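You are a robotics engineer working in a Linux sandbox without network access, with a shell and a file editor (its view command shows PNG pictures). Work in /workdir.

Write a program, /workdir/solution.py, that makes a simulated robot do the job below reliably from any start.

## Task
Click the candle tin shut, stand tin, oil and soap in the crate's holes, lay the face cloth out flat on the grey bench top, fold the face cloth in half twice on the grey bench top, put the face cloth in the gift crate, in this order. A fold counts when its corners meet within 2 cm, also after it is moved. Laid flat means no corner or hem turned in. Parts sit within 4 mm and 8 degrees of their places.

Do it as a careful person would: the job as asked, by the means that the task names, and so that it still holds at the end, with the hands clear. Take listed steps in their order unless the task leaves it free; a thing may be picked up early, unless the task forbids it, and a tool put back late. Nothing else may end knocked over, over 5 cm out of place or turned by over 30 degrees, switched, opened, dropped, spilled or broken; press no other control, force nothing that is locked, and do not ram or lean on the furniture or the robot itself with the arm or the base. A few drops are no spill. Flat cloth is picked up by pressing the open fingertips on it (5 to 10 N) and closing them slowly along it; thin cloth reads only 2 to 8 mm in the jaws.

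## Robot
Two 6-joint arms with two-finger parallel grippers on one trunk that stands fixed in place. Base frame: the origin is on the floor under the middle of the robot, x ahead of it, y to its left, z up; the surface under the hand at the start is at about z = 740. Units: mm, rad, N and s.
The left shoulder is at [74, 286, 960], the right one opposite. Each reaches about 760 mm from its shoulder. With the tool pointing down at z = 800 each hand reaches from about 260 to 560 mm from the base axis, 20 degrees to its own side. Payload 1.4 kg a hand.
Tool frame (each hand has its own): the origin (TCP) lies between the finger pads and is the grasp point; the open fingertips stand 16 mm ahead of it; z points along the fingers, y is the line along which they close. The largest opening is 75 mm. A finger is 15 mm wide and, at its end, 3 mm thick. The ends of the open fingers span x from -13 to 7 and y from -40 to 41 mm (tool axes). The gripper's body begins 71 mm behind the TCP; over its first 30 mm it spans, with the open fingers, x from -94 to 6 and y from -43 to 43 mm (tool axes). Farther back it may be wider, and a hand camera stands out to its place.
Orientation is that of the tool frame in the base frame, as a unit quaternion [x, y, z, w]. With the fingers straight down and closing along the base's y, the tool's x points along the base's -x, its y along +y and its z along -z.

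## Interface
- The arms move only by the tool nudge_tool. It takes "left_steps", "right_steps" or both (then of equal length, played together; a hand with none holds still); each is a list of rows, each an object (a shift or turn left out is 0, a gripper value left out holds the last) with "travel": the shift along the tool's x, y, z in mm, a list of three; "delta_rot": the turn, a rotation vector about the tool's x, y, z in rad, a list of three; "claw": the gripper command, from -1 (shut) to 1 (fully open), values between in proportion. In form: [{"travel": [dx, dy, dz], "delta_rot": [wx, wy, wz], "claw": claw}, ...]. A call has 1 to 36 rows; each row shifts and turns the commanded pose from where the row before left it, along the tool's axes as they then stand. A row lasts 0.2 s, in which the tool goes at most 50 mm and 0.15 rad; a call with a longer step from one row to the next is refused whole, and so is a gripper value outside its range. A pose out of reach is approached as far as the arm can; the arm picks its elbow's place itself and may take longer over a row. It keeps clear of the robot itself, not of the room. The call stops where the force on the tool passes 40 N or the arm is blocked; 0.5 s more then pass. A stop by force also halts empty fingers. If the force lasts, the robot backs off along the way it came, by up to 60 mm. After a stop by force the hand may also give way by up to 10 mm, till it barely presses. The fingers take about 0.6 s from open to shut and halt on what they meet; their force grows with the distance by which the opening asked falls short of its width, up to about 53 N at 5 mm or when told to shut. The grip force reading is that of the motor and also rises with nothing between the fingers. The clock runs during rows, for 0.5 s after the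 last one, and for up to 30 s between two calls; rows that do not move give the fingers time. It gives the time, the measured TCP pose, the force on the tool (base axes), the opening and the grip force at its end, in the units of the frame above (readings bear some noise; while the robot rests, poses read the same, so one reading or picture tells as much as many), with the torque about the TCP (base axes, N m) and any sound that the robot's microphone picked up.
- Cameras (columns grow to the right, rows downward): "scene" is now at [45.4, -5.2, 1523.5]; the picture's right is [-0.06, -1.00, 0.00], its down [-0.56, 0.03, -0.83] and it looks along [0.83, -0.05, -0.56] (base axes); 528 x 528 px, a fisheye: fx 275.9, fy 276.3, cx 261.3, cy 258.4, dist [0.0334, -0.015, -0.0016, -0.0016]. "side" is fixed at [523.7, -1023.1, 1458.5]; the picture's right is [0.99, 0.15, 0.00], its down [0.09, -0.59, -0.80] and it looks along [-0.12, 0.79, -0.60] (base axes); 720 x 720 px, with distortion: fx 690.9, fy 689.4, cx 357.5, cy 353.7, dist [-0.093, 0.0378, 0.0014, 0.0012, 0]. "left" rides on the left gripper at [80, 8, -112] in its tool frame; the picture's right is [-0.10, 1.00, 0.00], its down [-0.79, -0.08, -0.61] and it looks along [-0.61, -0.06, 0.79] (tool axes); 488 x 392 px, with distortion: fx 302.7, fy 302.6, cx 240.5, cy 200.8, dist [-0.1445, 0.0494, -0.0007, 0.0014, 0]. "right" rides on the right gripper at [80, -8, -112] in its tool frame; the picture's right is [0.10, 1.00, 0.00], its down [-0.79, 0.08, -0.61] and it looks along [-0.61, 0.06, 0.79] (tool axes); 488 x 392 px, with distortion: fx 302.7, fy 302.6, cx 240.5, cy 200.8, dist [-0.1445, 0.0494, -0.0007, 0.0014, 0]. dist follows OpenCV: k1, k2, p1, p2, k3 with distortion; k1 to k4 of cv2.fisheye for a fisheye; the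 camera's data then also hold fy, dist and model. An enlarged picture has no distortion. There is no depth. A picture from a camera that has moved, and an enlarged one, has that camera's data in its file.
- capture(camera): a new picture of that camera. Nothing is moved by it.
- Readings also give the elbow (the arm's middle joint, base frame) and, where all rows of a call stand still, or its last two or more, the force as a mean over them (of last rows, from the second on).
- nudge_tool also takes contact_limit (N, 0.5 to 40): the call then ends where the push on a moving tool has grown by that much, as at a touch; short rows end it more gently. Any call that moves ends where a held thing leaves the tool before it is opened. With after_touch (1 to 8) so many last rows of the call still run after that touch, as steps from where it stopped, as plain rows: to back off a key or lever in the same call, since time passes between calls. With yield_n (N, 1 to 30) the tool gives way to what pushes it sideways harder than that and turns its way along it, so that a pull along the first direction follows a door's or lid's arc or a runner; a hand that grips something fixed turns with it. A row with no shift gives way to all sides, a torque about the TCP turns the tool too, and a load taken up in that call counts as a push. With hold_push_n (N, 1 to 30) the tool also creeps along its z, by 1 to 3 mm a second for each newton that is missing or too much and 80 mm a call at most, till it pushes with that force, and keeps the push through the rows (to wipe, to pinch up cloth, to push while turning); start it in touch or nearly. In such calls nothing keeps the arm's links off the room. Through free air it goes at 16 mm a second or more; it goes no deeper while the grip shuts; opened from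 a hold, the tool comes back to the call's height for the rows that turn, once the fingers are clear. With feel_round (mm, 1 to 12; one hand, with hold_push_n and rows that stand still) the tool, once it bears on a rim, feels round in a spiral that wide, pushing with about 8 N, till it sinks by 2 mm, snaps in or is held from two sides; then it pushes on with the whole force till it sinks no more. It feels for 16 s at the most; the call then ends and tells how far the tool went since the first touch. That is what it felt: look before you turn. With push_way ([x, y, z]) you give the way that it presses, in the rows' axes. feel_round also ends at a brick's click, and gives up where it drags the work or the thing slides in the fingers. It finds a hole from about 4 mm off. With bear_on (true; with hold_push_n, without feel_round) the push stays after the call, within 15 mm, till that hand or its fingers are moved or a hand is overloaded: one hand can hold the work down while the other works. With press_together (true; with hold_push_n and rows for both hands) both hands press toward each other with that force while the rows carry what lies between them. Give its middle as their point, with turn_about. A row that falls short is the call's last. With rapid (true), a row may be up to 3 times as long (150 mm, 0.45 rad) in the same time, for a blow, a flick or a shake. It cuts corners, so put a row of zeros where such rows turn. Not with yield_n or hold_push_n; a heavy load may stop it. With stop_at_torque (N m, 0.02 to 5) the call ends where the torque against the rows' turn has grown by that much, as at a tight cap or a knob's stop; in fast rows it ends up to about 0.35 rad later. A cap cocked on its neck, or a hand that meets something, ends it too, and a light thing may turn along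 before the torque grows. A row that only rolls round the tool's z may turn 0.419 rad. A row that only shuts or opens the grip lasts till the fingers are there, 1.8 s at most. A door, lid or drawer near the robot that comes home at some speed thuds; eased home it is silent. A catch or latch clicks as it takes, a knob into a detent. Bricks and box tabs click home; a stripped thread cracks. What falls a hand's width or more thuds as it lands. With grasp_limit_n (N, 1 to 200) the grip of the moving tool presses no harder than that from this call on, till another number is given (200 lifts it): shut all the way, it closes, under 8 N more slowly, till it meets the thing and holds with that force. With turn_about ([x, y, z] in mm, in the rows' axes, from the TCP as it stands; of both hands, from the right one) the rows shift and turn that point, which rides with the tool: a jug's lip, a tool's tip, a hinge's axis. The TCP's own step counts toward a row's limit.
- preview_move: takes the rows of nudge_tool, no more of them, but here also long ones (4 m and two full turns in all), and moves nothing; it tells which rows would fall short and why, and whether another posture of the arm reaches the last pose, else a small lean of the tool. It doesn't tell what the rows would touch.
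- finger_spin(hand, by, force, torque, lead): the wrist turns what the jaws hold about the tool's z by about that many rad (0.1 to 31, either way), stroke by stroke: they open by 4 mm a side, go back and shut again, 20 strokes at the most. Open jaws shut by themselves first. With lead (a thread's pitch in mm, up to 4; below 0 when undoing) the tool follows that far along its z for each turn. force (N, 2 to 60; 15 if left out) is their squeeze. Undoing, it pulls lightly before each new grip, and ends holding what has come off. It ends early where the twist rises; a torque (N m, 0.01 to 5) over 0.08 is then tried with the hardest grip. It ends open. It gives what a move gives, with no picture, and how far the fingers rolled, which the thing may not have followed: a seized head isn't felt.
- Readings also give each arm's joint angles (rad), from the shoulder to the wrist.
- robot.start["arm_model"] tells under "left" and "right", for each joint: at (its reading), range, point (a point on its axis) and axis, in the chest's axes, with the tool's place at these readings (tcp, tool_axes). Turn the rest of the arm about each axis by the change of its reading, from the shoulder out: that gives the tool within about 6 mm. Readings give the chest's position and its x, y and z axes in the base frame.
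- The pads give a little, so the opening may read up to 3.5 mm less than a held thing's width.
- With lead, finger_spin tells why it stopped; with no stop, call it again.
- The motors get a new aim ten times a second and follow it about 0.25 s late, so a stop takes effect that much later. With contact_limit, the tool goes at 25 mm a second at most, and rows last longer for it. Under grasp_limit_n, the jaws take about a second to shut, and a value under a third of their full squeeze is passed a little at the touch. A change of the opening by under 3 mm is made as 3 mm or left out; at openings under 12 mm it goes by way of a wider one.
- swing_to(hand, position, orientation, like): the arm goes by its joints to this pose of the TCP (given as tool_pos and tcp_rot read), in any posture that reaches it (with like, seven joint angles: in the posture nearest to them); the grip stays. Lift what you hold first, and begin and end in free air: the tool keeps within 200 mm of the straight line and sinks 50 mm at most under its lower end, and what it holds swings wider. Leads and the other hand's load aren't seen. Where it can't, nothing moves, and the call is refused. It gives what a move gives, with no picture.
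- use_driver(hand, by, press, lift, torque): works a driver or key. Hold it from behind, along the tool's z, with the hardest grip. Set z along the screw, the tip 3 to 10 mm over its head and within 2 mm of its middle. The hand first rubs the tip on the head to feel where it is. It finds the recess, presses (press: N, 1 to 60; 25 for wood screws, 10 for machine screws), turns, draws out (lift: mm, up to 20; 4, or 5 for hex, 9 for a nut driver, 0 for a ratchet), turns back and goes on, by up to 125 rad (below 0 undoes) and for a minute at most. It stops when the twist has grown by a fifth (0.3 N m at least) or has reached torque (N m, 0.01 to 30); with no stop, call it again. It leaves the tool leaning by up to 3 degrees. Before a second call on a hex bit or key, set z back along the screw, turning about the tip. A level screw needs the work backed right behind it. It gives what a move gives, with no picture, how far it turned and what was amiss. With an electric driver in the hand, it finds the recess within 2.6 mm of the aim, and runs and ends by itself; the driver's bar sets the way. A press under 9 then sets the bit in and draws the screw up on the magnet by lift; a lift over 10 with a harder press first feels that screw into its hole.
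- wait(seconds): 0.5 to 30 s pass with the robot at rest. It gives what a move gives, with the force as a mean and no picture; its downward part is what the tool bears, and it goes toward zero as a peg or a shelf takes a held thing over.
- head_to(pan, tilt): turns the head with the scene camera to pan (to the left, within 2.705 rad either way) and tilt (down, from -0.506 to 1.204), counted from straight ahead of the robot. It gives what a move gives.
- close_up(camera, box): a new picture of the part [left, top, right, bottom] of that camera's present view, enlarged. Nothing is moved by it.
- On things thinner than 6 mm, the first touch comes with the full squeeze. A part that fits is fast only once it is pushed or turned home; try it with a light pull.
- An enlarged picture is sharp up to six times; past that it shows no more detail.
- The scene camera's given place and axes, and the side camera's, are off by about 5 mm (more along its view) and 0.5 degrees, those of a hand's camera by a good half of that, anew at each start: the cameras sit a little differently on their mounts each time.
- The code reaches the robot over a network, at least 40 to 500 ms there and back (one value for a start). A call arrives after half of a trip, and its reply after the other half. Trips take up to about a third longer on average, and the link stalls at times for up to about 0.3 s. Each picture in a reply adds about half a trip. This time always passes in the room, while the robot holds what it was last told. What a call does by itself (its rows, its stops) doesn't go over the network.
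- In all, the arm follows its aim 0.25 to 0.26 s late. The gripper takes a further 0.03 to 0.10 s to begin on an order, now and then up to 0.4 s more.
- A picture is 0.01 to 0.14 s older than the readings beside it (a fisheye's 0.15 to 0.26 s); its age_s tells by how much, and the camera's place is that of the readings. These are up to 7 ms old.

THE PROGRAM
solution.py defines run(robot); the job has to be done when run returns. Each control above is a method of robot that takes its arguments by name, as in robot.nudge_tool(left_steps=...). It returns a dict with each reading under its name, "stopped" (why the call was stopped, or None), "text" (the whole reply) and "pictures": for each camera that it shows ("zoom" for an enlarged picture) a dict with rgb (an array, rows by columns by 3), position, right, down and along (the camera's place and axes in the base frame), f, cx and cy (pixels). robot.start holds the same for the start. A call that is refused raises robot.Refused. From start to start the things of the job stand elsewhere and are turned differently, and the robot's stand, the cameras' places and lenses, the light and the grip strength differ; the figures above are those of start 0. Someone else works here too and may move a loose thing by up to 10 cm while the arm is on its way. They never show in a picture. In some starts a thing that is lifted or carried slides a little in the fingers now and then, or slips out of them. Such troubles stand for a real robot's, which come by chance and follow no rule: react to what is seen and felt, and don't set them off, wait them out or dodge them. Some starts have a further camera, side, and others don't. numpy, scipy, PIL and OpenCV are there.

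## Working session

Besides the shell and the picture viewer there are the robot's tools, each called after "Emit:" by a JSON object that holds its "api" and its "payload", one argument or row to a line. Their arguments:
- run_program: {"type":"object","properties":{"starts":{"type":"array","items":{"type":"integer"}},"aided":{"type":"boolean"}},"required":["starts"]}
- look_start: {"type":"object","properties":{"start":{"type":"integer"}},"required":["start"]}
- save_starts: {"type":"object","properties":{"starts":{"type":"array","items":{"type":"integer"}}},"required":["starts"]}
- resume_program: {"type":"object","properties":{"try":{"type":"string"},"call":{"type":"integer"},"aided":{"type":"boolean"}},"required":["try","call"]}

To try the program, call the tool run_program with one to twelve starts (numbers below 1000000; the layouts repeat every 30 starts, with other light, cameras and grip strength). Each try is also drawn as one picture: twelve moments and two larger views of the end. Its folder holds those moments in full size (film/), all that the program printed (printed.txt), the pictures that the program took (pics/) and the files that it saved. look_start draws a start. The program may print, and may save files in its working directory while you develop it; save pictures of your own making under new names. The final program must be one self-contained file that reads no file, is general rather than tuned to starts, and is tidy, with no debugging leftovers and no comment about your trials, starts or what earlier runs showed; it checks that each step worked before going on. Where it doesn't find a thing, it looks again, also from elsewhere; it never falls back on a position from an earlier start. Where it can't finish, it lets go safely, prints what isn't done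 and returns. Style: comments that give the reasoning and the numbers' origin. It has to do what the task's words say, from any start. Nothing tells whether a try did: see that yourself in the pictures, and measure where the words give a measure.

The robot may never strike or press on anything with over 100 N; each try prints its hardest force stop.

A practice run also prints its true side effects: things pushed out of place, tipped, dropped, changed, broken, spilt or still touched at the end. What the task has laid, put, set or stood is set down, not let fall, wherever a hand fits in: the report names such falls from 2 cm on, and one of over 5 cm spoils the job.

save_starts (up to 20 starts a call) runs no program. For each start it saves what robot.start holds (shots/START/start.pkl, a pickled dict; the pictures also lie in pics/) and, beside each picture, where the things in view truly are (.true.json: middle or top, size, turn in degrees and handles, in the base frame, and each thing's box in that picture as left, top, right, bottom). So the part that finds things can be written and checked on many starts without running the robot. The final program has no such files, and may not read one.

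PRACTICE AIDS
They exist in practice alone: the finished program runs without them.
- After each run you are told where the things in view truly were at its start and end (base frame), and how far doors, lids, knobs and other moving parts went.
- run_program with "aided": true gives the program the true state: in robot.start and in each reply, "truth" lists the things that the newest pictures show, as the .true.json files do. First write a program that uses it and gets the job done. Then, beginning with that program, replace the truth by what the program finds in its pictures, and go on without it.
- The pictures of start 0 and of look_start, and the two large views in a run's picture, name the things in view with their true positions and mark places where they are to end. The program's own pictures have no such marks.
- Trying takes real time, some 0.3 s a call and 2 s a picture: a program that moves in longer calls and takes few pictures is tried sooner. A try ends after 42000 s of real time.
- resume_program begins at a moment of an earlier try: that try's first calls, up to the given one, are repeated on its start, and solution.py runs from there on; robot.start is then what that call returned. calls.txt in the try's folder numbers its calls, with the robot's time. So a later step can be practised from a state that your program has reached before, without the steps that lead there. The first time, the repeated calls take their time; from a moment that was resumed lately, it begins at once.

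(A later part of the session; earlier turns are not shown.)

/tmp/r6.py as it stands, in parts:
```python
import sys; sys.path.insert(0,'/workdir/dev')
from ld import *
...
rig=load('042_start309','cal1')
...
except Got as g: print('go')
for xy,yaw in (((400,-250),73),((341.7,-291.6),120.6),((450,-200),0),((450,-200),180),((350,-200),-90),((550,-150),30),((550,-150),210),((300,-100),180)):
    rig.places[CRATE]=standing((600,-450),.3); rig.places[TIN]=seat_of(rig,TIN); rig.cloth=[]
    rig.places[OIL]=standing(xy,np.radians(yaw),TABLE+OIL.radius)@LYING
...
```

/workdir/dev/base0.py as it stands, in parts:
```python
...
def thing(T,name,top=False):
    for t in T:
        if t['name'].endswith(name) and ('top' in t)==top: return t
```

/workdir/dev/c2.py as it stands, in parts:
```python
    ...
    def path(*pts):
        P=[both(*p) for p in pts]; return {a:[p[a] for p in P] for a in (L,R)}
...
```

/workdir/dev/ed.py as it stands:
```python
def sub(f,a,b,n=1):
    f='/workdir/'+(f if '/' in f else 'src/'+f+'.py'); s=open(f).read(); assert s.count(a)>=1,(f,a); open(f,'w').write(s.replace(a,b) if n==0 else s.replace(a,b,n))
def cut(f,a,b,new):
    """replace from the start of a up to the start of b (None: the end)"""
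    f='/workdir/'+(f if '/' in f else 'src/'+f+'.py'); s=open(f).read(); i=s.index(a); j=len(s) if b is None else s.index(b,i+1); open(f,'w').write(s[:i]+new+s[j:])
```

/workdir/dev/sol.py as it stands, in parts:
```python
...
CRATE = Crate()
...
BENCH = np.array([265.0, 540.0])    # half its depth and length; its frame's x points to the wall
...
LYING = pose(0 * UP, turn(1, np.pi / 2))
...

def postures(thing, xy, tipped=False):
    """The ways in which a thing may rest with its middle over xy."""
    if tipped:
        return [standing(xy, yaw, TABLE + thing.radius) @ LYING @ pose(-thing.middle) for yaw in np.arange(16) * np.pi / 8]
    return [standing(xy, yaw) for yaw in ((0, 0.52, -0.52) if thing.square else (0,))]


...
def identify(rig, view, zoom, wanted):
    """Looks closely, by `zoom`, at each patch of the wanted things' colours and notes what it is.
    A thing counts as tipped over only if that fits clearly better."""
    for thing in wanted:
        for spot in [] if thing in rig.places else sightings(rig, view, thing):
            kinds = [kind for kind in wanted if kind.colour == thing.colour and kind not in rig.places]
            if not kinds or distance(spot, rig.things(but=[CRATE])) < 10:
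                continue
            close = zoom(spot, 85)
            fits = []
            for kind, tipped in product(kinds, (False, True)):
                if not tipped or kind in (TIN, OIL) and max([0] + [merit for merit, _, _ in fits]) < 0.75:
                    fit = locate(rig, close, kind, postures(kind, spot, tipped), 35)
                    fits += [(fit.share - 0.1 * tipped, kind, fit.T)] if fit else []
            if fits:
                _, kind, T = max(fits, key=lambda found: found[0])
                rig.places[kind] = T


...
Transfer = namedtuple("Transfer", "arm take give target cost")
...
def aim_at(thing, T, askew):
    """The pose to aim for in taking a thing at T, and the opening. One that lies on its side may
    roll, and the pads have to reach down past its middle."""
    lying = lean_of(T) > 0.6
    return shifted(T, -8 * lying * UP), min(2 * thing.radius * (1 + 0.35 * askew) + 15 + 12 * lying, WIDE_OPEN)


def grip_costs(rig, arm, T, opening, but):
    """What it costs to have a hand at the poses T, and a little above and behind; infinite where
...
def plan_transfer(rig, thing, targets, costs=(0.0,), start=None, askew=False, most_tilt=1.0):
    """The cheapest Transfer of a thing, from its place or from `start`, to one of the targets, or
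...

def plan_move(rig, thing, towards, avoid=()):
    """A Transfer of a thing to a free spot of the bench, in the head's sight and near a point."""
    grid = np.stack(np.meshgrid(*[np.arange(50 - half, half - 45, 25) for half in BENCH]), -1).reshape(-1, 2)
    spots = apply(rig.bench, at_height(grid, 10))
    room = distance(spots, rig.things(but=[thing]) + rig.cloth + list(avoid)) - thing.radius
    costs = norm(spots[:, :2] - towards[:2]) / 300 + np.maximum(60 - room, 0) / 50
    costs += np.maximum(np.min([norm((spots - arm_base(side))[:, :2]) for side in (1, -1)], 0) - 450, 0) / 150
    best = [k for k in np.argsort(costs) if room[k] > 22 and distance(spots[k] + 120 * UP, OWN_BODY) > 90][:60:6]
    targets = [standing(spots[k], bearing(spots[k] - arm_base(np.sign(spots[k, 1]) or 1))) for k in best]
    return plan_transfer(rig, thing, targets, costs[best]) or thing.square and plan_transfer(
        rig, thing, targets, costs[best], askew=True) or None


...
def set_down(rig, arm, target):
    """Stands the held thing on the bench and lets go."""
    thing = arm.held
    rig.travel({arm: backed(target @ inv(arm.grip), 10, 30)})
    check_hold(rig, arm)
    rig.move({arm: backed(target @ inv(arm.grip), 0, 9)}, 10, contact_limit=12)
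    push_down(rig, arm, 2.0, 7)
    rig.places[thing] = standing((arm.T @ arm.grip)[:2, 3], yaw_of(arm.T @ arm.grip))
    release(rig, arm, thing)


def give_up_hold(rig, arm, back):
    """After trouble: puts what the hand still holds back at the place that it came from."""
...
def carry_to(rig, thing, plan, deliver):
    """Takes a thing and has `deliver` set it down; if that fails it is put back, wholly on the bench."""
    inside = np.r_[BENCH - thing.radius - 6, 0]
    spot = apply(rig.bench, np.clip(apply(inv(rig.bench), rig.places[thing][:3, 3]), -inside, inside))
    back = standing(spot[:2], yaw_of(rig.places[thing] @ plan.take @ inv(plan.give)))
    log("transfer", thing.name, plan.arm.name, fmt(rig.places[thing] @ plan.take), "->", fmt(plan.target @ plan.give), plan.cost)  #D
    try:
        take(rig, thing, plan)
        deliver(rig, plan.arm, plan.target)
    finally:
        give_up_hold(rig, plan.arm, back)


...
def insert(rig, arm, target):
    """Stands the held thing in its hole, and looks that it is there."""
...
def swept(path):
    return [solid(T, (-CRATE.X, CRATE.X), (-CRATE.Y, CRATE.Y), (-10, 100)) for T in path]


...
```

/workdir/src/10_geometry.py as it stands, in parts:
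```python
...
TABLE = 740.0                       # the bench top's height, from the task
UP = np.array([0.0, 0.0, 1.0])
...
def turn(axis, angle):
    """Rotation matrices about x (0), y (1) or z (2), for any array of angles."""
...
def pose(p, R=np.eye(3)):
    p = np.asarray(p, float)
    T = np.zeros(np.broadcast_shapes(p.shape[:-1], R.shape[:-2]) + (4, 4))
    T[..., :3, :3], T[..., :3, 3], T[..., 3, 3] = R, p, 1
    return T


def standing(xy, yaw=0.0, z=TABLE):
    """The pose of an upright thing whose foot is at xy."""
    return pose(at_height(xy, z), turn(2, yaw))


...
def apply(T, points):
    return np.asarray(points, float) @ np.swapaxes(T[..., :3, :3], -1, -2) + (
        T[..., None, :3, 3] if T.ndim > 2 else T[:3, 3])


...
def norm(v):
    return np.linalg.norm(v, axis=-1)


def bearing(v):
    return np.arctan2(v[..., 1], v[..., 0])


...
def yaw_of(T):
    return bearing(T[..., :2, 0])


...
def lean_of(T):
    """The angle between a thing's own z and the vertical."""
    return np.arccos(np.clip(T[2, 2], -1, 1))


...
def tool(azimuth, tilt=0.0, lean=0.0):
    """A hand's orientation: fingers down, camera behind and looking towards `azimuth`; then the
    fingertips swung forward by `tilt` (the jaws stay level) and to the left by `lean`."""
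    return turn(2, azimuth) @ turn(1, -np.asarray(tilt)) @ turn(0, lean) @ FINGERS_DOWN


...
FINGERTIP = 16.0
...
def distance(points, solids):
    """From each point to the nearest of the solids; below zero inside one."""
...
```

```bash
cd /workdir; sed -i 's/^rig.cloth=\[solid.*/rig.cloth=[solid(standing((380,300),0),(-100,100),(-100,100),(0,20))]/; s/standing((600,-450),.3)/standing((457,-400),.05)/; s/((400,-250),73),((341.7,-291.6),120.6),/((400,-230),73),((341.7,-231.6),120.6),/' /tmp/r6.py; python3 /tmp/r6.py 2>&1 | cut -c1-170 | tail -n +6 | grep -v "^go"
```

```text
   transfer oil right [ 412.3 -251.3  765. ] [ 73.  -32.7   0. ] -> [ 338.2 -285.9  789.7] [64.9 57.3  0. ] 1.6353735494762953
   transfer oil left [ 414.5 -182.5  765. ] [ 73.  -32.7   0. ] -> [ 371.5 -215.2  789.7] [-106.5   57.3    0. ] 2.0547019856468904
   transfer oil right [ 316.4 -188.8  765. ] [120.6 -32.7   0. ] -> [ 360.6 -217.8  789.7] [-46.5  57.3   0. ] 1.6979998286320916
(450, -200) 0 no hand can move the oil
(450, -200) 180 no hand can move the oil
(350, -200) -90 no hand can move the oil
(550, -150) 30 no hand can move the oil
(550, -150) 210 no hand can move the oil
(300, -100) 180 no hand can move the oil
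```

```bash
cd /workdir; echo "runs with a filled crate:"; grep -l "seated soap" runs/*/log.txt | wc -l; grep -c "gripped" runs/*/log.txt | awk -F: '{s+=$2} END{print "grips",s}'; grep -B3 "slipped out of the fingers" runs/*/log.txt | grep -e slipped -e "stop:" | cut -c1-210
```

```text
runs with a filled crate:
35
grips 228
runs/032_start29/log.txt: 169.9 trouble the oil slipped out of the fingers
runs/042_start309/log.txt- 261.1    stop: stopped in row 4 (right hand): the held thing left the tool; the commanded pose is now the [('right', 0, '[ 342.9 -301.1  841. ] [-0.2  0.   0. ]', [-0.01, 0.328, 0.0, 
runs/042_start309/log.txt: 262.7 trouble the oil slipped out of the fingers
```

```bash
cd /workdir; grep -B9 -A22 "slipped out of the fingers" runs/032_start29/log.txt | cut -c1-190; grep -n "def tool(" -A12 src/10_geometry.py; grep -n "JOINT_RANGE =" -A2 src/10_geometry.py; grep -n "^OIL\|^TIN\|^LID\|^OPEN_TIN\|^SOAP" -A1 src/15_things.py; cat runs/042_start309/printed.txt | tail -3
```

```text
 141.7   aim [ 2.7  3.2 -2.7] 3.88
 142.8 seat crate 0.84 shift [ 5.4  1.8 -0.1] [0.2 0.2]
 142.8   aim [ 1.8 -0.9 -2.4] -0.33
 149.9 entered tin 4 [ 4.9  7.7 -6.9] [ 4.3 -1.6 -0.2] 0.60 [ 2.2 -0.8  3.4]
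 152.7 seated tin 0.87 [-0.7 -4.3  1.7] 0.27
 157.8 crate [ 539.2 -503.9  740. ] [-17.4   0. ] 0.88 moved [5.8 0.4]
 157.8 transfer oil right [ 244.7 -351.7  792.4] [-90.1  37.2  -0. ] -> [ 624.6 -537.9  797.4] [-17.4  37.2   0. ] 0.83
 161.2 locate oil [ 240.4 -360.8  740. ] [-0.5  0. ] score 0.85 share 0.44
 167.2 gripped oil 26.60 off [ 0.9  0.1 -1. ] [0.2 0.6 1.1]
 169.9 trouble the oil slipped out of the fingers
 173.4 crate [ 539.1 -503.8  740. ] [-17.4   0. ] 0.90 moved [-0.1  0.1]
 173.4 locate oil [ 242.  -351.6  740. ] [-0.  0.] score 0.81 share 0.45
 173.4 locate oil [ 230.4 -328.7  753.8] [-120.6   90.    60.3] score 0.61 share 0.17
 173.4 transfer oil right [ 242.  -345.3  792.4] [-90.   37.2  -0. ] -> [ 624.5 -537.8  797.4] [-17.4  37.2   0. ] 0.90
 177.5 locate oil [ 237.8 -354.3  740.2] [-0.4  0. ] score 0.86 share 0.47
 183.3 gripped oil 26.40 off [-0.  -0.1 -0.6] [1.3 1.9 4.1]
 184.7 hold oil 0.72 shift [-0.5  0.3 -0.8] lean 0.74 [1.  0.1 0.3]
 184.7 TRIAL 0 [0. 0. 0.]
 187.8 hold oil 0.77 shift [-0.3 -0.4  0.4] lean 0.28 [0.9 0.1 0.3]
 187.8 seat crate 0.93 shift [ 2.1 -0.3  0.3] [0.1 0.3]
 190.3 seat crate 0.89 shift [ 2.7 -0.6  0.7] [0.1 0.4]
 190.3   aim [ 2.5 -2.4  2.2] -1.25
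 197.4 entered oil 4 [ 1.2 11.9 -1.7] [-0.5  0.1  0.2] 0.15 [ 1.4 -1.1  3.6]
 197.4 RESULT oil 0 True
 197.4 TRIAL 1 [-1.2 -1.6  0. ]
 199.2 hold oil 0.74 shift [-1.3  0.4  0.1] lean 0.78 [0.9 0.1 0.3]
 199.2 seat crate 0.92 shift [ 0.2 -2.2  1.5] [-0.1  0.4]
 201.6 seat crate 0.90 shift [ 1.1 -0.2  0.5] [0.1 0.4]
 201.6   aim [-0.7  1.4 -6. ] 1.05
 208.7 entered oil 4 [  8.4   7.  -12.7] [-0.2 -0.8  0.4] 0.31 [-1.4  1.2  4.2]
 208.7 RESULT oil 1 True
 208.7 TRIAL 2 [ 2.  -0.2  0. ]
117:def tool(azimuth, tilt=0.0, lean=0.0):
118-    """A hand's orientation: fingers down, camera behind and looking towards `azimuth`; then the
119-    fingertips swung forward by `tilt` (the jaws stay level) and to the left by `lean`."""
120-    return turn(2, azimuth) @ turn(1, -np.asarray(tilt)) @ turn(0, lean) @ FINGERS_DOWN
121-
122-
123-def tool_angles(R):
124-    M = R @ FINGERS_DOWN
125-    return np.array([np.arctan2(M[1, 0], M[0, 0]), np.arcsin(M[2, 0]), np.arctan2(M[2, 1], M[2, 2])])
126-
127-
128-# -------------------------------------------------------------- kinematics
129-# Link sizes and joint ranges are those of robot.start["arm_model"], taken at the posture with the
136:JOINT_RANGE = np.array([[-2.583, 3.019], [-1.536, 2.059], [0.42, 3.054],
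137-                        [-1.536, 1.536], [0.035, 3.107], [-2.059, 2.059]])
138-
84:LID_SEAT = 40.0                     # the height of the lid's rim on the shut tin
85:TIN_BODY = np.vstack([ring(26.1, 0), ring(26.85, 0.8), ring(26.85, 40.3)])
86:LID_SKIN = np.vstack([ring(27.7, 0), ring(27.7, 12.1), ring(26.8, 13.0)])
87:LID = Thing("lid", "copper", [LID_SKIN])
88:OPEN_TIN = Thing("open tin", "copper", [TIN_BODY, np.vstack([ring(25.8, 40), ring(25.8, 49.5)])], [ring(23.85, 50)])
89:TIN = Thing("tin", "copper", [TIN_BODY, LID_SKIN + UP * LID_SEAT])
90:OIL = Thing("oil", "blue", [np.vstack([ring(12.8, 0), ring(13.8, 1), ring(13.8, 51), ring(8.3, 60)]),
91-                            np.vstack([ring(9.65, 62), ring(9.65, 75.1), ring(8.8, 76)])], glass=True)
92:SOAP = Thing("soap", "green", [rounded_cube(34, 2.1)], square=True)
93-BENCH = np.array([265.0, 540.0])    # half its depth and length; its frame's x points to the wall
Stopped, as no hand can move the oil. Not done: shutting the tin and standing tin, oil and soap in the crate; laying the cloth flat, folding it twice and putting it in the crate
```

```bash
cd /workdir; cat > /tmp/e5.py <<'E'
import sys; sys.path.insert(0,'/workdir/dev')
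from ed import *
sub('50_placing','''def plan_move(rig, thing, towards, avoid=()):
    """A Transfer of a thing to a free spot of the bench, in the head's sight and near a point."""''','''def plan_turn(rig, thing, targets, costs):
    """A thing that lies on its side can only be stood up from its top end. This is a Transfer that
    lays it down again at one of the targets, across the arm's reach, where that end is to be had."""
    place, opening = aim_at(thing, rig.places[thing], False)
    middle, yaw = apply(place, thing.middle), bearing(place[:3, 2])
    lying = inv(standing(middle, yaw)) @ rig.places[thing]
    laid = np.array([target @ pose(0 * UP, turn(2, way)) @ lying for target in targets for way in (-1.6, 1.6)])
    plans = []
    for arm, flip, tilt in product(rig.arms, (0, np.pi), (0, 0.35, 0.7)):
        R = tool(yaw + flip, tilt)
        grip = inv(place) @ pose(middle - FINGERTIP * R[:, 2] + 4 * tilt * UP, R)
        first, *last = grip_costs(rig, arm, np.concatenate([place[None], laid]) @ grip, opening, [thing])
        plans += [Transfer(arm, grip, grip, T, cost) for T, cost in zip(laid, tilt + first + np.repeat(costs, 2) + last)]
    plans = sorted([plan for plan in plans if np.isfinite(plan.cost)], key=lambda plan: plan.cost)
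    return next((plan for plan in plans[:20] if plan_transfer(rig, thing, targets, costs, plan.target)), None)


def plan_move(rig, thing, towards, avoid=()):
    """A Transfer of a thing to a free spot of the bench, in the head's sight and near a point. It
    is kept from the edges, in case it topples."""''')
sub('50_placing','''    costs = norm(spots[:, :2] - towards[:2]) / 300 + np.maximum(60 - room, 0) / 50
''','''    costs = norm(spots[:, :2] - towards[:2]) / 300 + np.maximum(60 - room, 0) / 50
    costs += np.maximum(100 - (BENCH - abs(grid)).min(-1), 0) / 150
''')
sub('50_placing','''    return plan_transfer(rig, thing, targets, costs[best]) or thing.square and plan_transfer(
        rig, thing, targets, costs[best], askew=True) or None
''','''    plan = plan_transfer(rig, thing, targets, costs[best])
    if plan is None and thing.square:
        return plan_transfer(rig, thing, targets, costs[best], askew=True)
    if plan is None and lean_of(rig.places[thing]) > 0.6:
        return plan_turn(rig, thing, targets, costs[best])
    return plan
''')
sub('50_placing','''    """Stands the held thing on the bench and lets go."""''','''    """Sets the held thing on the bench and lets go. One that lies may roll, and is looked for again."""''')
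sub('50_placing','''    rig.places[thing] = standing((arm.T @ arm.grip)[:2, 3], yaw_of(arm.T @ arm.grip))
''','''    if lean_of(target) < 0.6:
        rig.places[thing] = standing((arm.T @ arm.grip)[:2, 3], yaw_of(arm.T @ arm.grip))
''')
sub('50_placing','''        give_up_hold(rig, plan.arm, back)
''','''        give_up_hold(rig, plan.arm, plan.target if deliver is set_down else back)
''')
sub('45_finding','''def postures(thing, xy, tipped=False):
    """The ways in which a thing may rest with its middle over xy."""
    if tipped:
        return [standing(xy, yaw, TABLE + thing.radius) @ LYING @ pose(-thing.middle) for yaw in np.arange(16) * np.pi / 8]
    return [standing(xy, yaw) for yaw in ((0, 0.52, -0.52) if thing.square else (0,))]
''','''def postures(rig, thing, spot, tipped):
    """The ways in which a thing may rest, on the bench or the crate's floor, with its middle at a spot."""
    floor = TABLE + CRATE.FLOOR * (distance(spot, swept([rig.places[CRATE]])) < -10)
    if tipped:
        return [standing(spot, yaw, floor + thing.radius) @ LYING @ pose(-thing.middle) for yaw in np.arange(16) * np.pi / 8]
    return [standing(spot, yaw, floor) for yaw in ((0, 0.52, -0.52) if thing.square else (0,))]
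''')
sub('45_finding','postures(kind, spot, tipped)','postures(rig, kind, spot, tipped)')
E
python3 /tmp/e5.py; grep -n "def distance" -A12 src/10_geometry.py; grep -n "def standing" -A5 src/10_geometry.py; grep -n "postures(" src/*.py; python3 dev/build.py --lib;  python3 /tmp/r6.py 2>&1 | cut -c1-170 | tail -n +6 | grep -v "^go"
```

```text
232:def distance(points, solids):
233-    """From each point to the nearest of the solids; below zero inside one."""
234-    nearest = np.full(points.shape[:-1], 1e4)
235-    for x, y, yaw, half_x, half_y, radius, low, high in solids:
236-        dx, dy, c, s = points[..., 0] - x, points[..., 1] - y, np.cos(yaw), np.sin(yaw)
237-        a, b = abs(c * dx + s * dy) - half_x, abs(c * dy - s * dx) - half_y
238-        a = np.hypot(np.maximum(a, 0), np.maximum(b, 0)) + np.minimum(np.maximum(a, b), 0) - radius
239-        b = np.maximum(low - points[..., 2], points[..., 2] - high)
240-        nearest = np.minimum(nearest, np.hypot(np.maximum(a, 0), np.maximum(b, 0))
241-                             + np.minimum(np.maximum(a, b), 0))
242-    return nearest
243-
244-
47:def standing(xy, yaw=0.0, z=TABLE):
48-    """The pose of an upright thing whose foot is at xy."""
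49-    return pose(at_height(xy, z), turn(2, yaw))
50-
51-
52-def shifted(T, by):
src/45_finding.py:23:def postures(rig, thing, spot, tipped):
src/45_finding.py:66:                    fit = locate(rig, close, kind, postures(rig, kind, spot, tipped), 35)
/workdir/dev/sol.py 3067 lines
   transfer oil right [ 412.3 -251.3  765. ] [ 73.  -32.7   0. ] -> [ 386.2 -242.3  789.7] [-51.6  57.3   0. ] 1.6702089548905268
   transfer oil left [ 414.5 -182.5  765. ] [ 73.  -32.7   0. ] -> [ 396.7 -215.4  789.7] [-107.5   57.3    0. ] 2.0682812158726502
   transfer oil right [ 316.4 -188.8  765. ] [120.6 -32.7   0. ] -> [ 389.9 -236.8  789.7] [72.5 57.3  0. ] 1.6872332186009478
   transfer oil right [ 488.  -200.   769.8] [0. 0. 0.] -> [ 393.3 -226.1  769.8] [104.2   0.    0. ] 0.46633338326411633
   transfer oil right [ 412.  -200.   769.8] [-0.  0. -0.] -> [ 393.3 -226.1  769.8] [-75.8   0.   -0. ] 0.46633338326411633
   transfer oil right [ 350.  -238.   769.8] [-90.   0.   0.] -> [ 393.3 -226.1  769.8] [104.2   0.    0. ] 0.46633338326411633
   transfer oil right [ 578.2 -133.7  770.2] [30.  20.1 -0. ] -> [ 394.6 -231.4  770.2] [104.2  20.1  -0. ] 0.8163333832641163
   transfer oil right [ 517.1 -169.   769.8] [30.  0. -0.] -> [ 393.3 -226.1  769.8] [-75.8   0.   -0. ] 0.6469760690227361
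   transfer oil right [ 262.  -100.   769.8] [-0.  0. -0.] -> [ 393.3 -226.1  769.8] [-75.8   0.   -0. ] 0.8485787297973213
```

```bash
cd /workdir; ls; ls dev; wc -l src/*; cat dev/build.py; cat dev/a2.py; cat dev/common.py
```

```text
dbg
dev
pics
runs
shots
solution.py
src
start0
a1.py
a2.py
b1.py
base0.py
build.py
bx.py
c0.py
c1.py
c10.py
c11.py
c2.py
c3.py
c4.py
c5.py
c6.py
c7.py
c8.py
c9.py
cal.pkl
cal1.py
cal2.py
cm.py
common.py
cv1.py
cv2_.py
debug.py
dm.py
dry.py
e1.py
e2.py
e3.py
e4.py
e5.py
ed.py
f1.py
f2.py
f3.py
f4.py
f5.py
fit0.py
fit1.py
fit2.py
fx.py
g1.py
g2.py
g3.py
g4.py
g5.py
g6.py
h0.py
hs.py
k1.py
k2.py
kin0.py
layouts.py
ld.py
lg.sh
locks
m1.png
m2.png
m3.png
mc.py
mock.py
mon.py
mont.py
names.py
old_folds.py
p1.py
r1.py
r2.py
s1.py
s1p.py
s2.py
s2.txt
s3.py
shape.py
sol.py
summ.py
t1.py
t2.py
t3.py
t4.py
t5.py
t6.py
t7.py
t_ik.py
top.py
try.py
util.py
v1.py
v2.py
v3.py
v4.py
v5.py
x1.py
y1.py
y2.py
y3.py
y4.py
y5.py
y6.py
y7.py
y8.py
z1.py
z2.py
   263 src/10_geometry.py
    94 src/15_things.py
   313 src/20_camera.py
   347 src/30_robot.py
   175 src/40_survey.py
   166 src/45_finding.py
   367 src/50_placing.py
   141 src/52_crate.py
   205 src/55_cloth_sight.py
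   271 src/60_cloth_moves.py
   195 src/65_laying.py
   237 src/70_folding.py
   161 src/80_job.py
  2935 total
import sys,glob,re
final='--final' in sys.argv
src=''.join(open(f).read() for f in sorted(glob.glob('/workdir/src/*.py')))
if final:
    src=''.join(l for l in src.splitlines(True) if not l.rstrip().endswith('#D'))
else:
    src+='\n'+open('/workdir/dev/debug.py').read()
    for f in sys.argv[1:]:
        if f.endswith('.pkl'): src+='\nSTATE=pickle.loads(%r)\n'%open(f,'rb').read()
        elif not f.startswith('--'): src+='\n'+open(f).read()
if not final and '\ndef run(' in src:
    src+='''
_run = run
def run(robot):
    try: _run(Counted(robot))
    except Timeout: log("TIMEOUT")
    except Exception:
        log(traceback.format_exc()); print('CRASH', ' | '.join(l.strip() for l in traceback.format_exc().splitlines()[-7:] if '~~' not in l and '^^' not in l))
'''
out='/workdir/dev/sol.py' if '--lib' in sys.argv else '/workdir/solution.py'
open(out,'w').write(src.rstrip()+'\n'); compile(src,out,'exec'); print(out,len(src.splitlines()),'lines')
def mark(rig,tag,**kw):
    DEBUG['marks']=DEBUG.get('marks',0)+1; checkpoint(rig,'%s%d'%(tag,DEBUG['marks']),idx=DEBUG.get('idx'),**kw)
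def wrapped(name,after):
    f=globals()[name]
    def g(rig,*a):
        r=f(rig,*a); after(rig,r); return r
    globals()[name]=g
def seen1(rig,corners):
    ia,ib,ic,id_=DEBUG['idx']; C=true_corners(rig)
    if len(C): log('SEEN1',ints(corners-C[[ic,ib,ia,id_],:2]))
    mark(rig,'half',corners=corners)
wrapped('survey',lambda rig,r:mark(rig,'cal')); wrapped('fill_crate',lambda rig,r:(mark(rig,'filled'),log('FILLED',wall())))
wrapped('lay_flat',lambda rig,r:mark(rig,'flat')); wrapped('fold_once',seen1); wrapped('fold_again',lambda rig,r:mark(rig,'quarter',stack=tuple(r[0])))
wrapped('stow',lambda rig,r:mark(rig,'stowed',stack=tuple(r))); wrapped('make_room',lambda rig,r:(DEBUG.pop('frame',0),log('CYCLE',wall())))
_fo=fold_once
def fold_once(rig,o):
    try: return _fo(rig,o)
    finally: trace(rig,'after')
_pack=pack_cloth
def pack_cloth(rig):
    try:
        while True:
            _pack(rig); C=true_corners(rig)[:,:2]; log('ACCEPTED',norm(C[:,None]-C).max() if len(C) else -1,wall())
            if wall()>4800: break
    except Timeout: log('TIMEOUT')
    DEBUG['wall']+=1500
DEBUG['wall']=7200; DEBUG['side']=1
_log=log
def log(*a):
    _log(*a)
    if a[0]=='trouble' and isinstance(a[1],str):
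        DEBUG['bugs']=DEBUG.get('bugs',0)+1
        if DEBUG['bugs']>=3: DEBUG['wall']=0
def place_items(rig):
    G=gauge(rig)
    for n,th in (('candle tin',OPEN_TIN),('bottle',OIL),('cube',SOAP),('lid',LID)):
        t=true_thing(rig.start['truth'],n)
        if t: rig.places[th]=G@standing(t['centre'],np.radians(t['yaw']))
def cp(rig,tag,**kw): rig.park(); rig.note(rig.robot.wait(seconds=.5)); gauge(rig); checkpoint(rig,tag,tc=DEBUG['tc'],**kw)
```

```bash
cd /workdir; cat src/80_job.py; cat dev/f5.py
```

```text
# ------------------------------------------------------------------ the job
PATIENCE = 2400.0                   # s after which the cloth is not begun again; a round takes some 250


def loose_things(rig):
    return [OIL, SOAP] + ([TIN] if rig.lid_on else [OPEN_TIN, LID])


def cloth_is_near(rig):
    return distance(cloth_points(rig), rig.things()).min() < 200


def clear_cloth(rig, avoid=()):
    """Carries the cloth away from the crate, the small things and the solids to `avoid`, lifting it
    straight up. Tells whether there was a place for it."""
    outline = look_at_cloth(rig)
    home = apply(flat_sites(rig, but=rig.places)[0][0], (135, 0, 0))[:2]
    corners = sorted(outline.corners, key=lambda c: rig.chance.normal(0, 0.3) - c.merit)[:5]
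    plans = (plan_corner_lay(rig, corner, home, 0.0, room, avoid) for room, corner in product((80, 45, 22), corners))
    carry = next(filter(None, plans), None) or plan_fetch(rig, outline, home, avoid)
    if carry:
        log_carry(carry)  #D
        carry.run().let_go(APART)
    return bool(carry)


def clear_crate(rig, things):
    """Slides the crate away from things that are too close to it for the fingers."""
    goals = nearby_crates(rig)
    spots = apply(inv(goals), [apply(rig.places[thing], thing.middle) for thing in things])[..., :2]
    slide_crate(rig, goals, np.maximum(130 - (abs(spots) - (CRATE.X, CRATE.Y)).max(-1), 0).sum(-1) / 15, 2.0)


def cover_tin(rig):
    """Puts the lid on the tin; or first brings the one that is the harder to reach nearer."""
    places = {LID: rig.places[LID], OPEN_TIN: shifted(rig.places[OPEN_TIN], UP * LID_SEAT)}
    plan = plan_transfer(rig, LID, [places[OPEN_TIN]], most_tilt=0.45)
    if plan and plan.cost < 0.75:
        return carry_to(rig, LID, plan, put_lid_on)
    aloft = {thing: shifted(T, UP * 80) for thing, T in places.items()}
    plans = {LID: plan_transfer(rig, LID, [aloft[LID]]),
             OPEN_TIN: plan_transfer(rig, LID, [places[OPEN_TIN]], start=aloft[OPEN_TIN])}
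    easy, hard = sorted(places, key=lambda thing: plans[thing].cost if plans[thing] else np.inf)
    move_thing(rig, hard, at_height([350, np.clip(places[easy][1, 3], -300, 300)], 0))


def stand_in_hole(rig, thing):
    """Puts a thing in its hole; or first nearer to the hand that reaches the hole; or slides the
    crate so that its holes come within reach. Tilted by more than 31 degrees, a hand's camera is
    too low to see a hole well; after a failure, it is to be more upright still."""
    seat = seat_of(rig, thing)
    side = min((1, -1), key=lambda side: norm(seat[:3, 3] - arm_base(side)))
    handy = arm_base(side) + 330 * unit(seat[:3, 3] - arm_base(side))
    start = standing(handy, bearing(handy - arm_base(side)), TABLE + 100)
    holes = [HOLES[other.name] for other in (TIN, OIL, SOAP) if not is_seated(rig, other)]
    reach, tilts = (520, (0.45, 0.55, 0.65, 1.0)) if rig.trouble else (560, (0.55, 0.65, 1.0))
    for tilt in tilts:
        plan, fresh = [plan_transfer(rig, thing, [seat], start=T, most_tilt=tilt) for T in (None, start)]
        if plan and (not fresh or plan.cost < fresh.cost + 0.6):
            return carry_to(rig, thing, plan, insert)
        if fresh:
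            return move_thing(rig, thing, handy)
        goals = nearby_crates(rig)
        costs = beyond_reach(goals, holes, reach) / 25 + np.minimum(room_costs(rig, goals), 5) / 2
        if beyond_reach(rig.places[CRATE], holes, reach) > 20 and plan_drag(rig, goals, costs, 2.0):
            return slide_crate(rig, goals, costs, 2.0)
    raise NoWay(f"no hand can stand the {thing.name} in its hole")


def fill_crate(rig):
    """Shuts the tin and stands the three things in their holes. Each round looks afresh and does
    the next thing that is needed, so whatever went wrong or was moved is simply done again. Where
    that leads nowhere, the cloth or the crate is taken to be in the way."""
    failures = setbacks = cleared = 0
    for _ in range(30):
        blocked, missing = isinstance(rig.trouble, NoWay) or failures % 3 == 2, []
        with rig.attempt():
            missing = look_round(rig, loose_things(rig))
            todo = [thing for thing in (TIN, OIL, SOAP) if not is_seated(rig, thing)]
            if not todo:
                return
            close = [thing for thing in loose_things(rig) if thing in rig.places and not is_seated(rig, thing)
                     and distance(apply(rig.places[thing], thing.middle), swept([rig.places[CRATE]])) < 90]
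            if missing or blocked and cleared < 2 and cloth_is_near(rig):
                clear_cloth(rig)
                cleared += 1
            elif close and isinstance(rig.trouble, NoWay) and failures % 2 == 0:
                clear_crate(rig, close)
            elif not rig.lid_on:
                cover_tin(rig)
            elif not rig.tin_shut:
                press_lid(rig)
            else:
                stand_in_hole(rig, todo[0])
        failures = failures + 1 if rig.trouble else 0
        setbacks += bool(rig.trouble) + 2 * bool(missing)
        budget()  #D
        if setbacks > 14:
            break
    raise rig.trouble or Trouble(f"the {missing[0].name} is nowhere to be seen" if missing else "nothing helped")


def room_costs(rig, crates):
    """For each pose of the crate, what it costs to fold the cloth beside it and to reach its bay."""
    sites, costs = flat_sites(rig, but=rig.places)
    spots = apply(sites[::4], np.vstack([HEMS[::2], at_height([(325, -150), (325, 0), (325, 150)], 10)]))
    gaps = [(abs(apply(inv(crates), points)[..., :2]) - (CRATE.X, CRATE.Y)).max(-1).min(-1) for points in spots]
    folding = np.where(np.less(gaps, 35), np.inf, costs[::4, None] + np.maximum(np.subtract(70, gaps), 0) / 30).min(0)
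    return folding + beyond_reach(crates, [BAY], 500) / 20


def make_room(rig):
    """Slides the crate if it stands where the cloth has to be folded, or its bay is out of reach."""
    for _ in range(5):
        with rig.attempt():
            look_round(rig, [])
            goals = np.concatenate([rig.places[CRATE][None], nearby_crates(rig)])
            costs = room_costs(rig, goals)
            log("room", costs[0], costs.min())  #D
            better = np.where(costs < costs[0] - 1.5, costs, np.inf)
            if costs[0] < costs.min() + 2.5 or not plan_drag(rig, goals, better, 2.0):
                return
            slide_crate(rig, goals, better, 2.0)


def pack_cloth(rig):
    """Lays the cloth flat, folds it twice and puts it in the crate. If its corners are not seen to
    meet, all that is done again; each time a little less certainty is asked for."""
    for wanted in (0.65, 0.6, 0.55, 0.5, 0.45, 0.4, 0.3, 0.2, 0.1):
        misplaced = isinstance(rig.trouble, NoWay)
        with rig.attempt():
            make_room(rig)
            stack, chance = fold_again(rig, fold_once(rig, lay_flat(rig, misplaced)))
            if chance > wanted and square_up(rig, stow(rig, stack)) > wanted - 0.2:
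                return
            raise Trouble("the folded cloth's corners do not meet")
        if rig.time > PATIENCE:
            break
    raise rig.trouble


def run(robot):
    rig = Rig(robot)
    steps = [(survey, "finding the bench and the crate"),
             (fill_crate, "shutting the tin and standing tin, oil and soap in the crate"),
             (pack_cloth, "laying the cloth flat, folding it twice and putting it in the crate")]
    for k, (step, _) in enumerate(steps):
        with rig.attempt():
            step(rig)
        if rig.trouble:
            print(f"Stopped, as {rig.trouble}. Not done:", "; ".join(words for _, words in steps[k:]))
            break
    if rig.crate_home is not None:
        with rig.attempt():
            restore_crate(rig)
        if rig.trouble:
            print("Not done: sliding the crate back to its place")
    with rig.attempt():
        rig.travel({arm: arm.rest for arm in rig.arms}, WIDE_OPEN)
import sys; sys.path.insert(0,'/workdir/dev')
exec(open('/workdir/dev/f4.py').read())
from util import mont
import re
exec(open('/workdir/dev/z2.py').read().split("from util import mont")[1].split("if 'z2'")[0])
look_round=lambda *a:0; log=lambda *a:0; ims=[]
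def heap(rig,l):
    c=l['cloth']; C=np.array(c['own_corners'])[:,:2]; P=np.vstack([C,ring(85,0,c['centre'][:2])[:,:2]])
    o=Outline.__new__(Outline); o.rim=along_loop(cv2.convexHull(P.astype(np.float32))[:,0].astype(float)[::1],2.)[0]; o.centre=o.rim.mean(0); return o.solids()
class Got(BaseException): pass
def watch(rig,carry,*a): raise Got(carry)
def clear_cloth(rig,avoid=()): out.append('CLEAR'); rig.cloth=[]
for s in eval(sys.argv[1]):
    rig,l=mock_rig(s,True); t=time.time(); out=[]; ex=[(apply(l[CRATE],CRATE.lines[0]),(200,200,120))]
    try:
        if len(rig.places)<5: rig,l=mock_rig(s,False)
        else: rigid(rig); out=[o for o in out if 'SLIDE' in o or 'CLEAR' in o]+['max tilt %d'%max(int(re.search(r' [lr](\d+)/',o)[1]) for o in out if 'SLIDE' not in o and 'CLEAR' not in o)]
        rig.cloth=heap(rig,l); c=room_costs(rig,rig.places[CRATE][None])[0]; out.append('room %.1f'%c)
        make_room(rig); sites,costs=flat_sites(rig); m=apply(sites[0],(135,0,0))[:2]; yaw=wrap(yaw_of(sites[0])+.3,QUARTER)-.3; ex.append((apply(sites[0],HEMS),(0,0,255)))
        out.append('flat %s %.0f %.1f'%(ints(m),np.degrees(yaw),costs[0])); F=standing(m,yaw); cs=apply(F,at_height([(-148,148),(-148,-148),(148,-148),(148,148)],0))[:,:2]
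        a,b,c,d=cs; ahead=F[:2,0]; room = min((apply(inv(rig.bench), at_height([a + d, b + c], 0) / 2)[:, 0].min() + BENCH[0] - 30) / (ahead @ rig.bench[:2, 0]), (c + d)[0] / 2 - 75 - 450)
        carry,drag=next(((cy,dr) for dr in list(np.arange(min(room,130),25,-25))+[0] for cy in [plan_first_fold(rig,cs,dr,-7.5)] if cy),(None,0))
        tl=lambda cy:' '.join('%s%.0f/%.0f'%(a.name[0],*np.degrees(tool_angles(h.R))[:2]) for a,h in cy.holds.items())+' %.2f'%cy.cost
        if not carry: raise Trouble('no fold 1')
        out.append('f1 drag %.0f %s'%(drag,tl(carry))); cs=np.array([c,c,d-9*F[:2,1],d])-(drag+11)*ahead
        P=apply(F,at_height([(-148,148),(-148,-148),(148,-148),(148,148)],0))[:,:2]; K=[Corner(P[k],unit(P[k-3]-P[k]),unit(P[k-1]-P[k]),QUARTER,2,0) for k in range(4)]; o=type('o',(),dict(area=CLOTH**2))
        0 and out.append('hem '+' '.join('%.1f'%c.cost if c else '-' for k in range(4) for c in [plan_hem_lay(rig,o,K[k],K[k-3],sites,costs)])+' turn '+' '.join('%.1f'%c.cost if c else '-' for k in range(4) for c in [plan_turn_over(rig,K[k],K[k-3],sites,costs)]))
        carry,stack=plan_second_fold(rig,cs); out.append('f2 '+tl(carry)); rig.cloth=[solid(standing(stack.corners.mean(0)-75*stack.axes.sum(0),bearing(stack.axes[0])),(-78,78),(-78,78),(0,35))]
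        try: stow(rig,stack)
        except Got as g: carry=g.args[0]
        out.append('st '+tl(carry))
        mv=carry.site@inv(carry.start); ax=stack.axes@mv[:2,:2].T; top=apply(mv,at_height(stack.corners[3],0))[:2]; cr=rig.places[CRATE]; tw=abs(ax[0]@cr[:2,:2])@BAY_SIZE/2-ax[0]@(top-apply(cr,BAY)[:2])
        def tr(goals,*a,**k): raise Got(goals)
        rig.travel=tr
        try: stroke(rig,top-30*ax[0]-44*ax[1],(tw+2)*ax[0],32)
        except Got as g: out.append('sq %.0f %s'%(tw,' '.join('%s%.0f'%(a.name[0],np.degrees(tool_angles(T[:3,:3]))[1]) for a,T in list(g.args[0].items())[:1])))
        except Trouble: out.append('sq NONE')
        if rig.crate_home is not None:
            rig.cloth=[solid(standing(top+tw*ax[0]-78*ax.sum(0),bearing(ax[0])),(-85,85),(-85,85),(0,16))]; c0=rig.places[CRATE]; pl=dict(rig.places); n=len(out)
            try: restore_crate(rig)
            except Trouble: out.append('NO RESTORE')
            out[n:]=['back '+','.join(o[6:] for o in out[n:])]; rig.places=pl
        o=type('o',(),dict(centre=apply(rig.places[CRATE],BAY)[:2])); f=plan_fetch(rig,o,m); out.append('fetch '+(tl(f) if f else 'NONE'))
        if carry: ex.append((apply(carry.site,rectangle(75,75,0,(26,-8))),(0,160,0))); ex.append((apply(carry.start,rectangle(75,75,0,(20,-8))),(0,160,0)))
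    except Trouble as e: out.append('TROUBLE %s'%e)
    print(s,' | '.join(out),'%.0f s'%(time.time()-t),flush=True); ims.append(draw(rig,ex,str(s)))
mont(ims,'/workdir/dev/m1.png',5,310)
```

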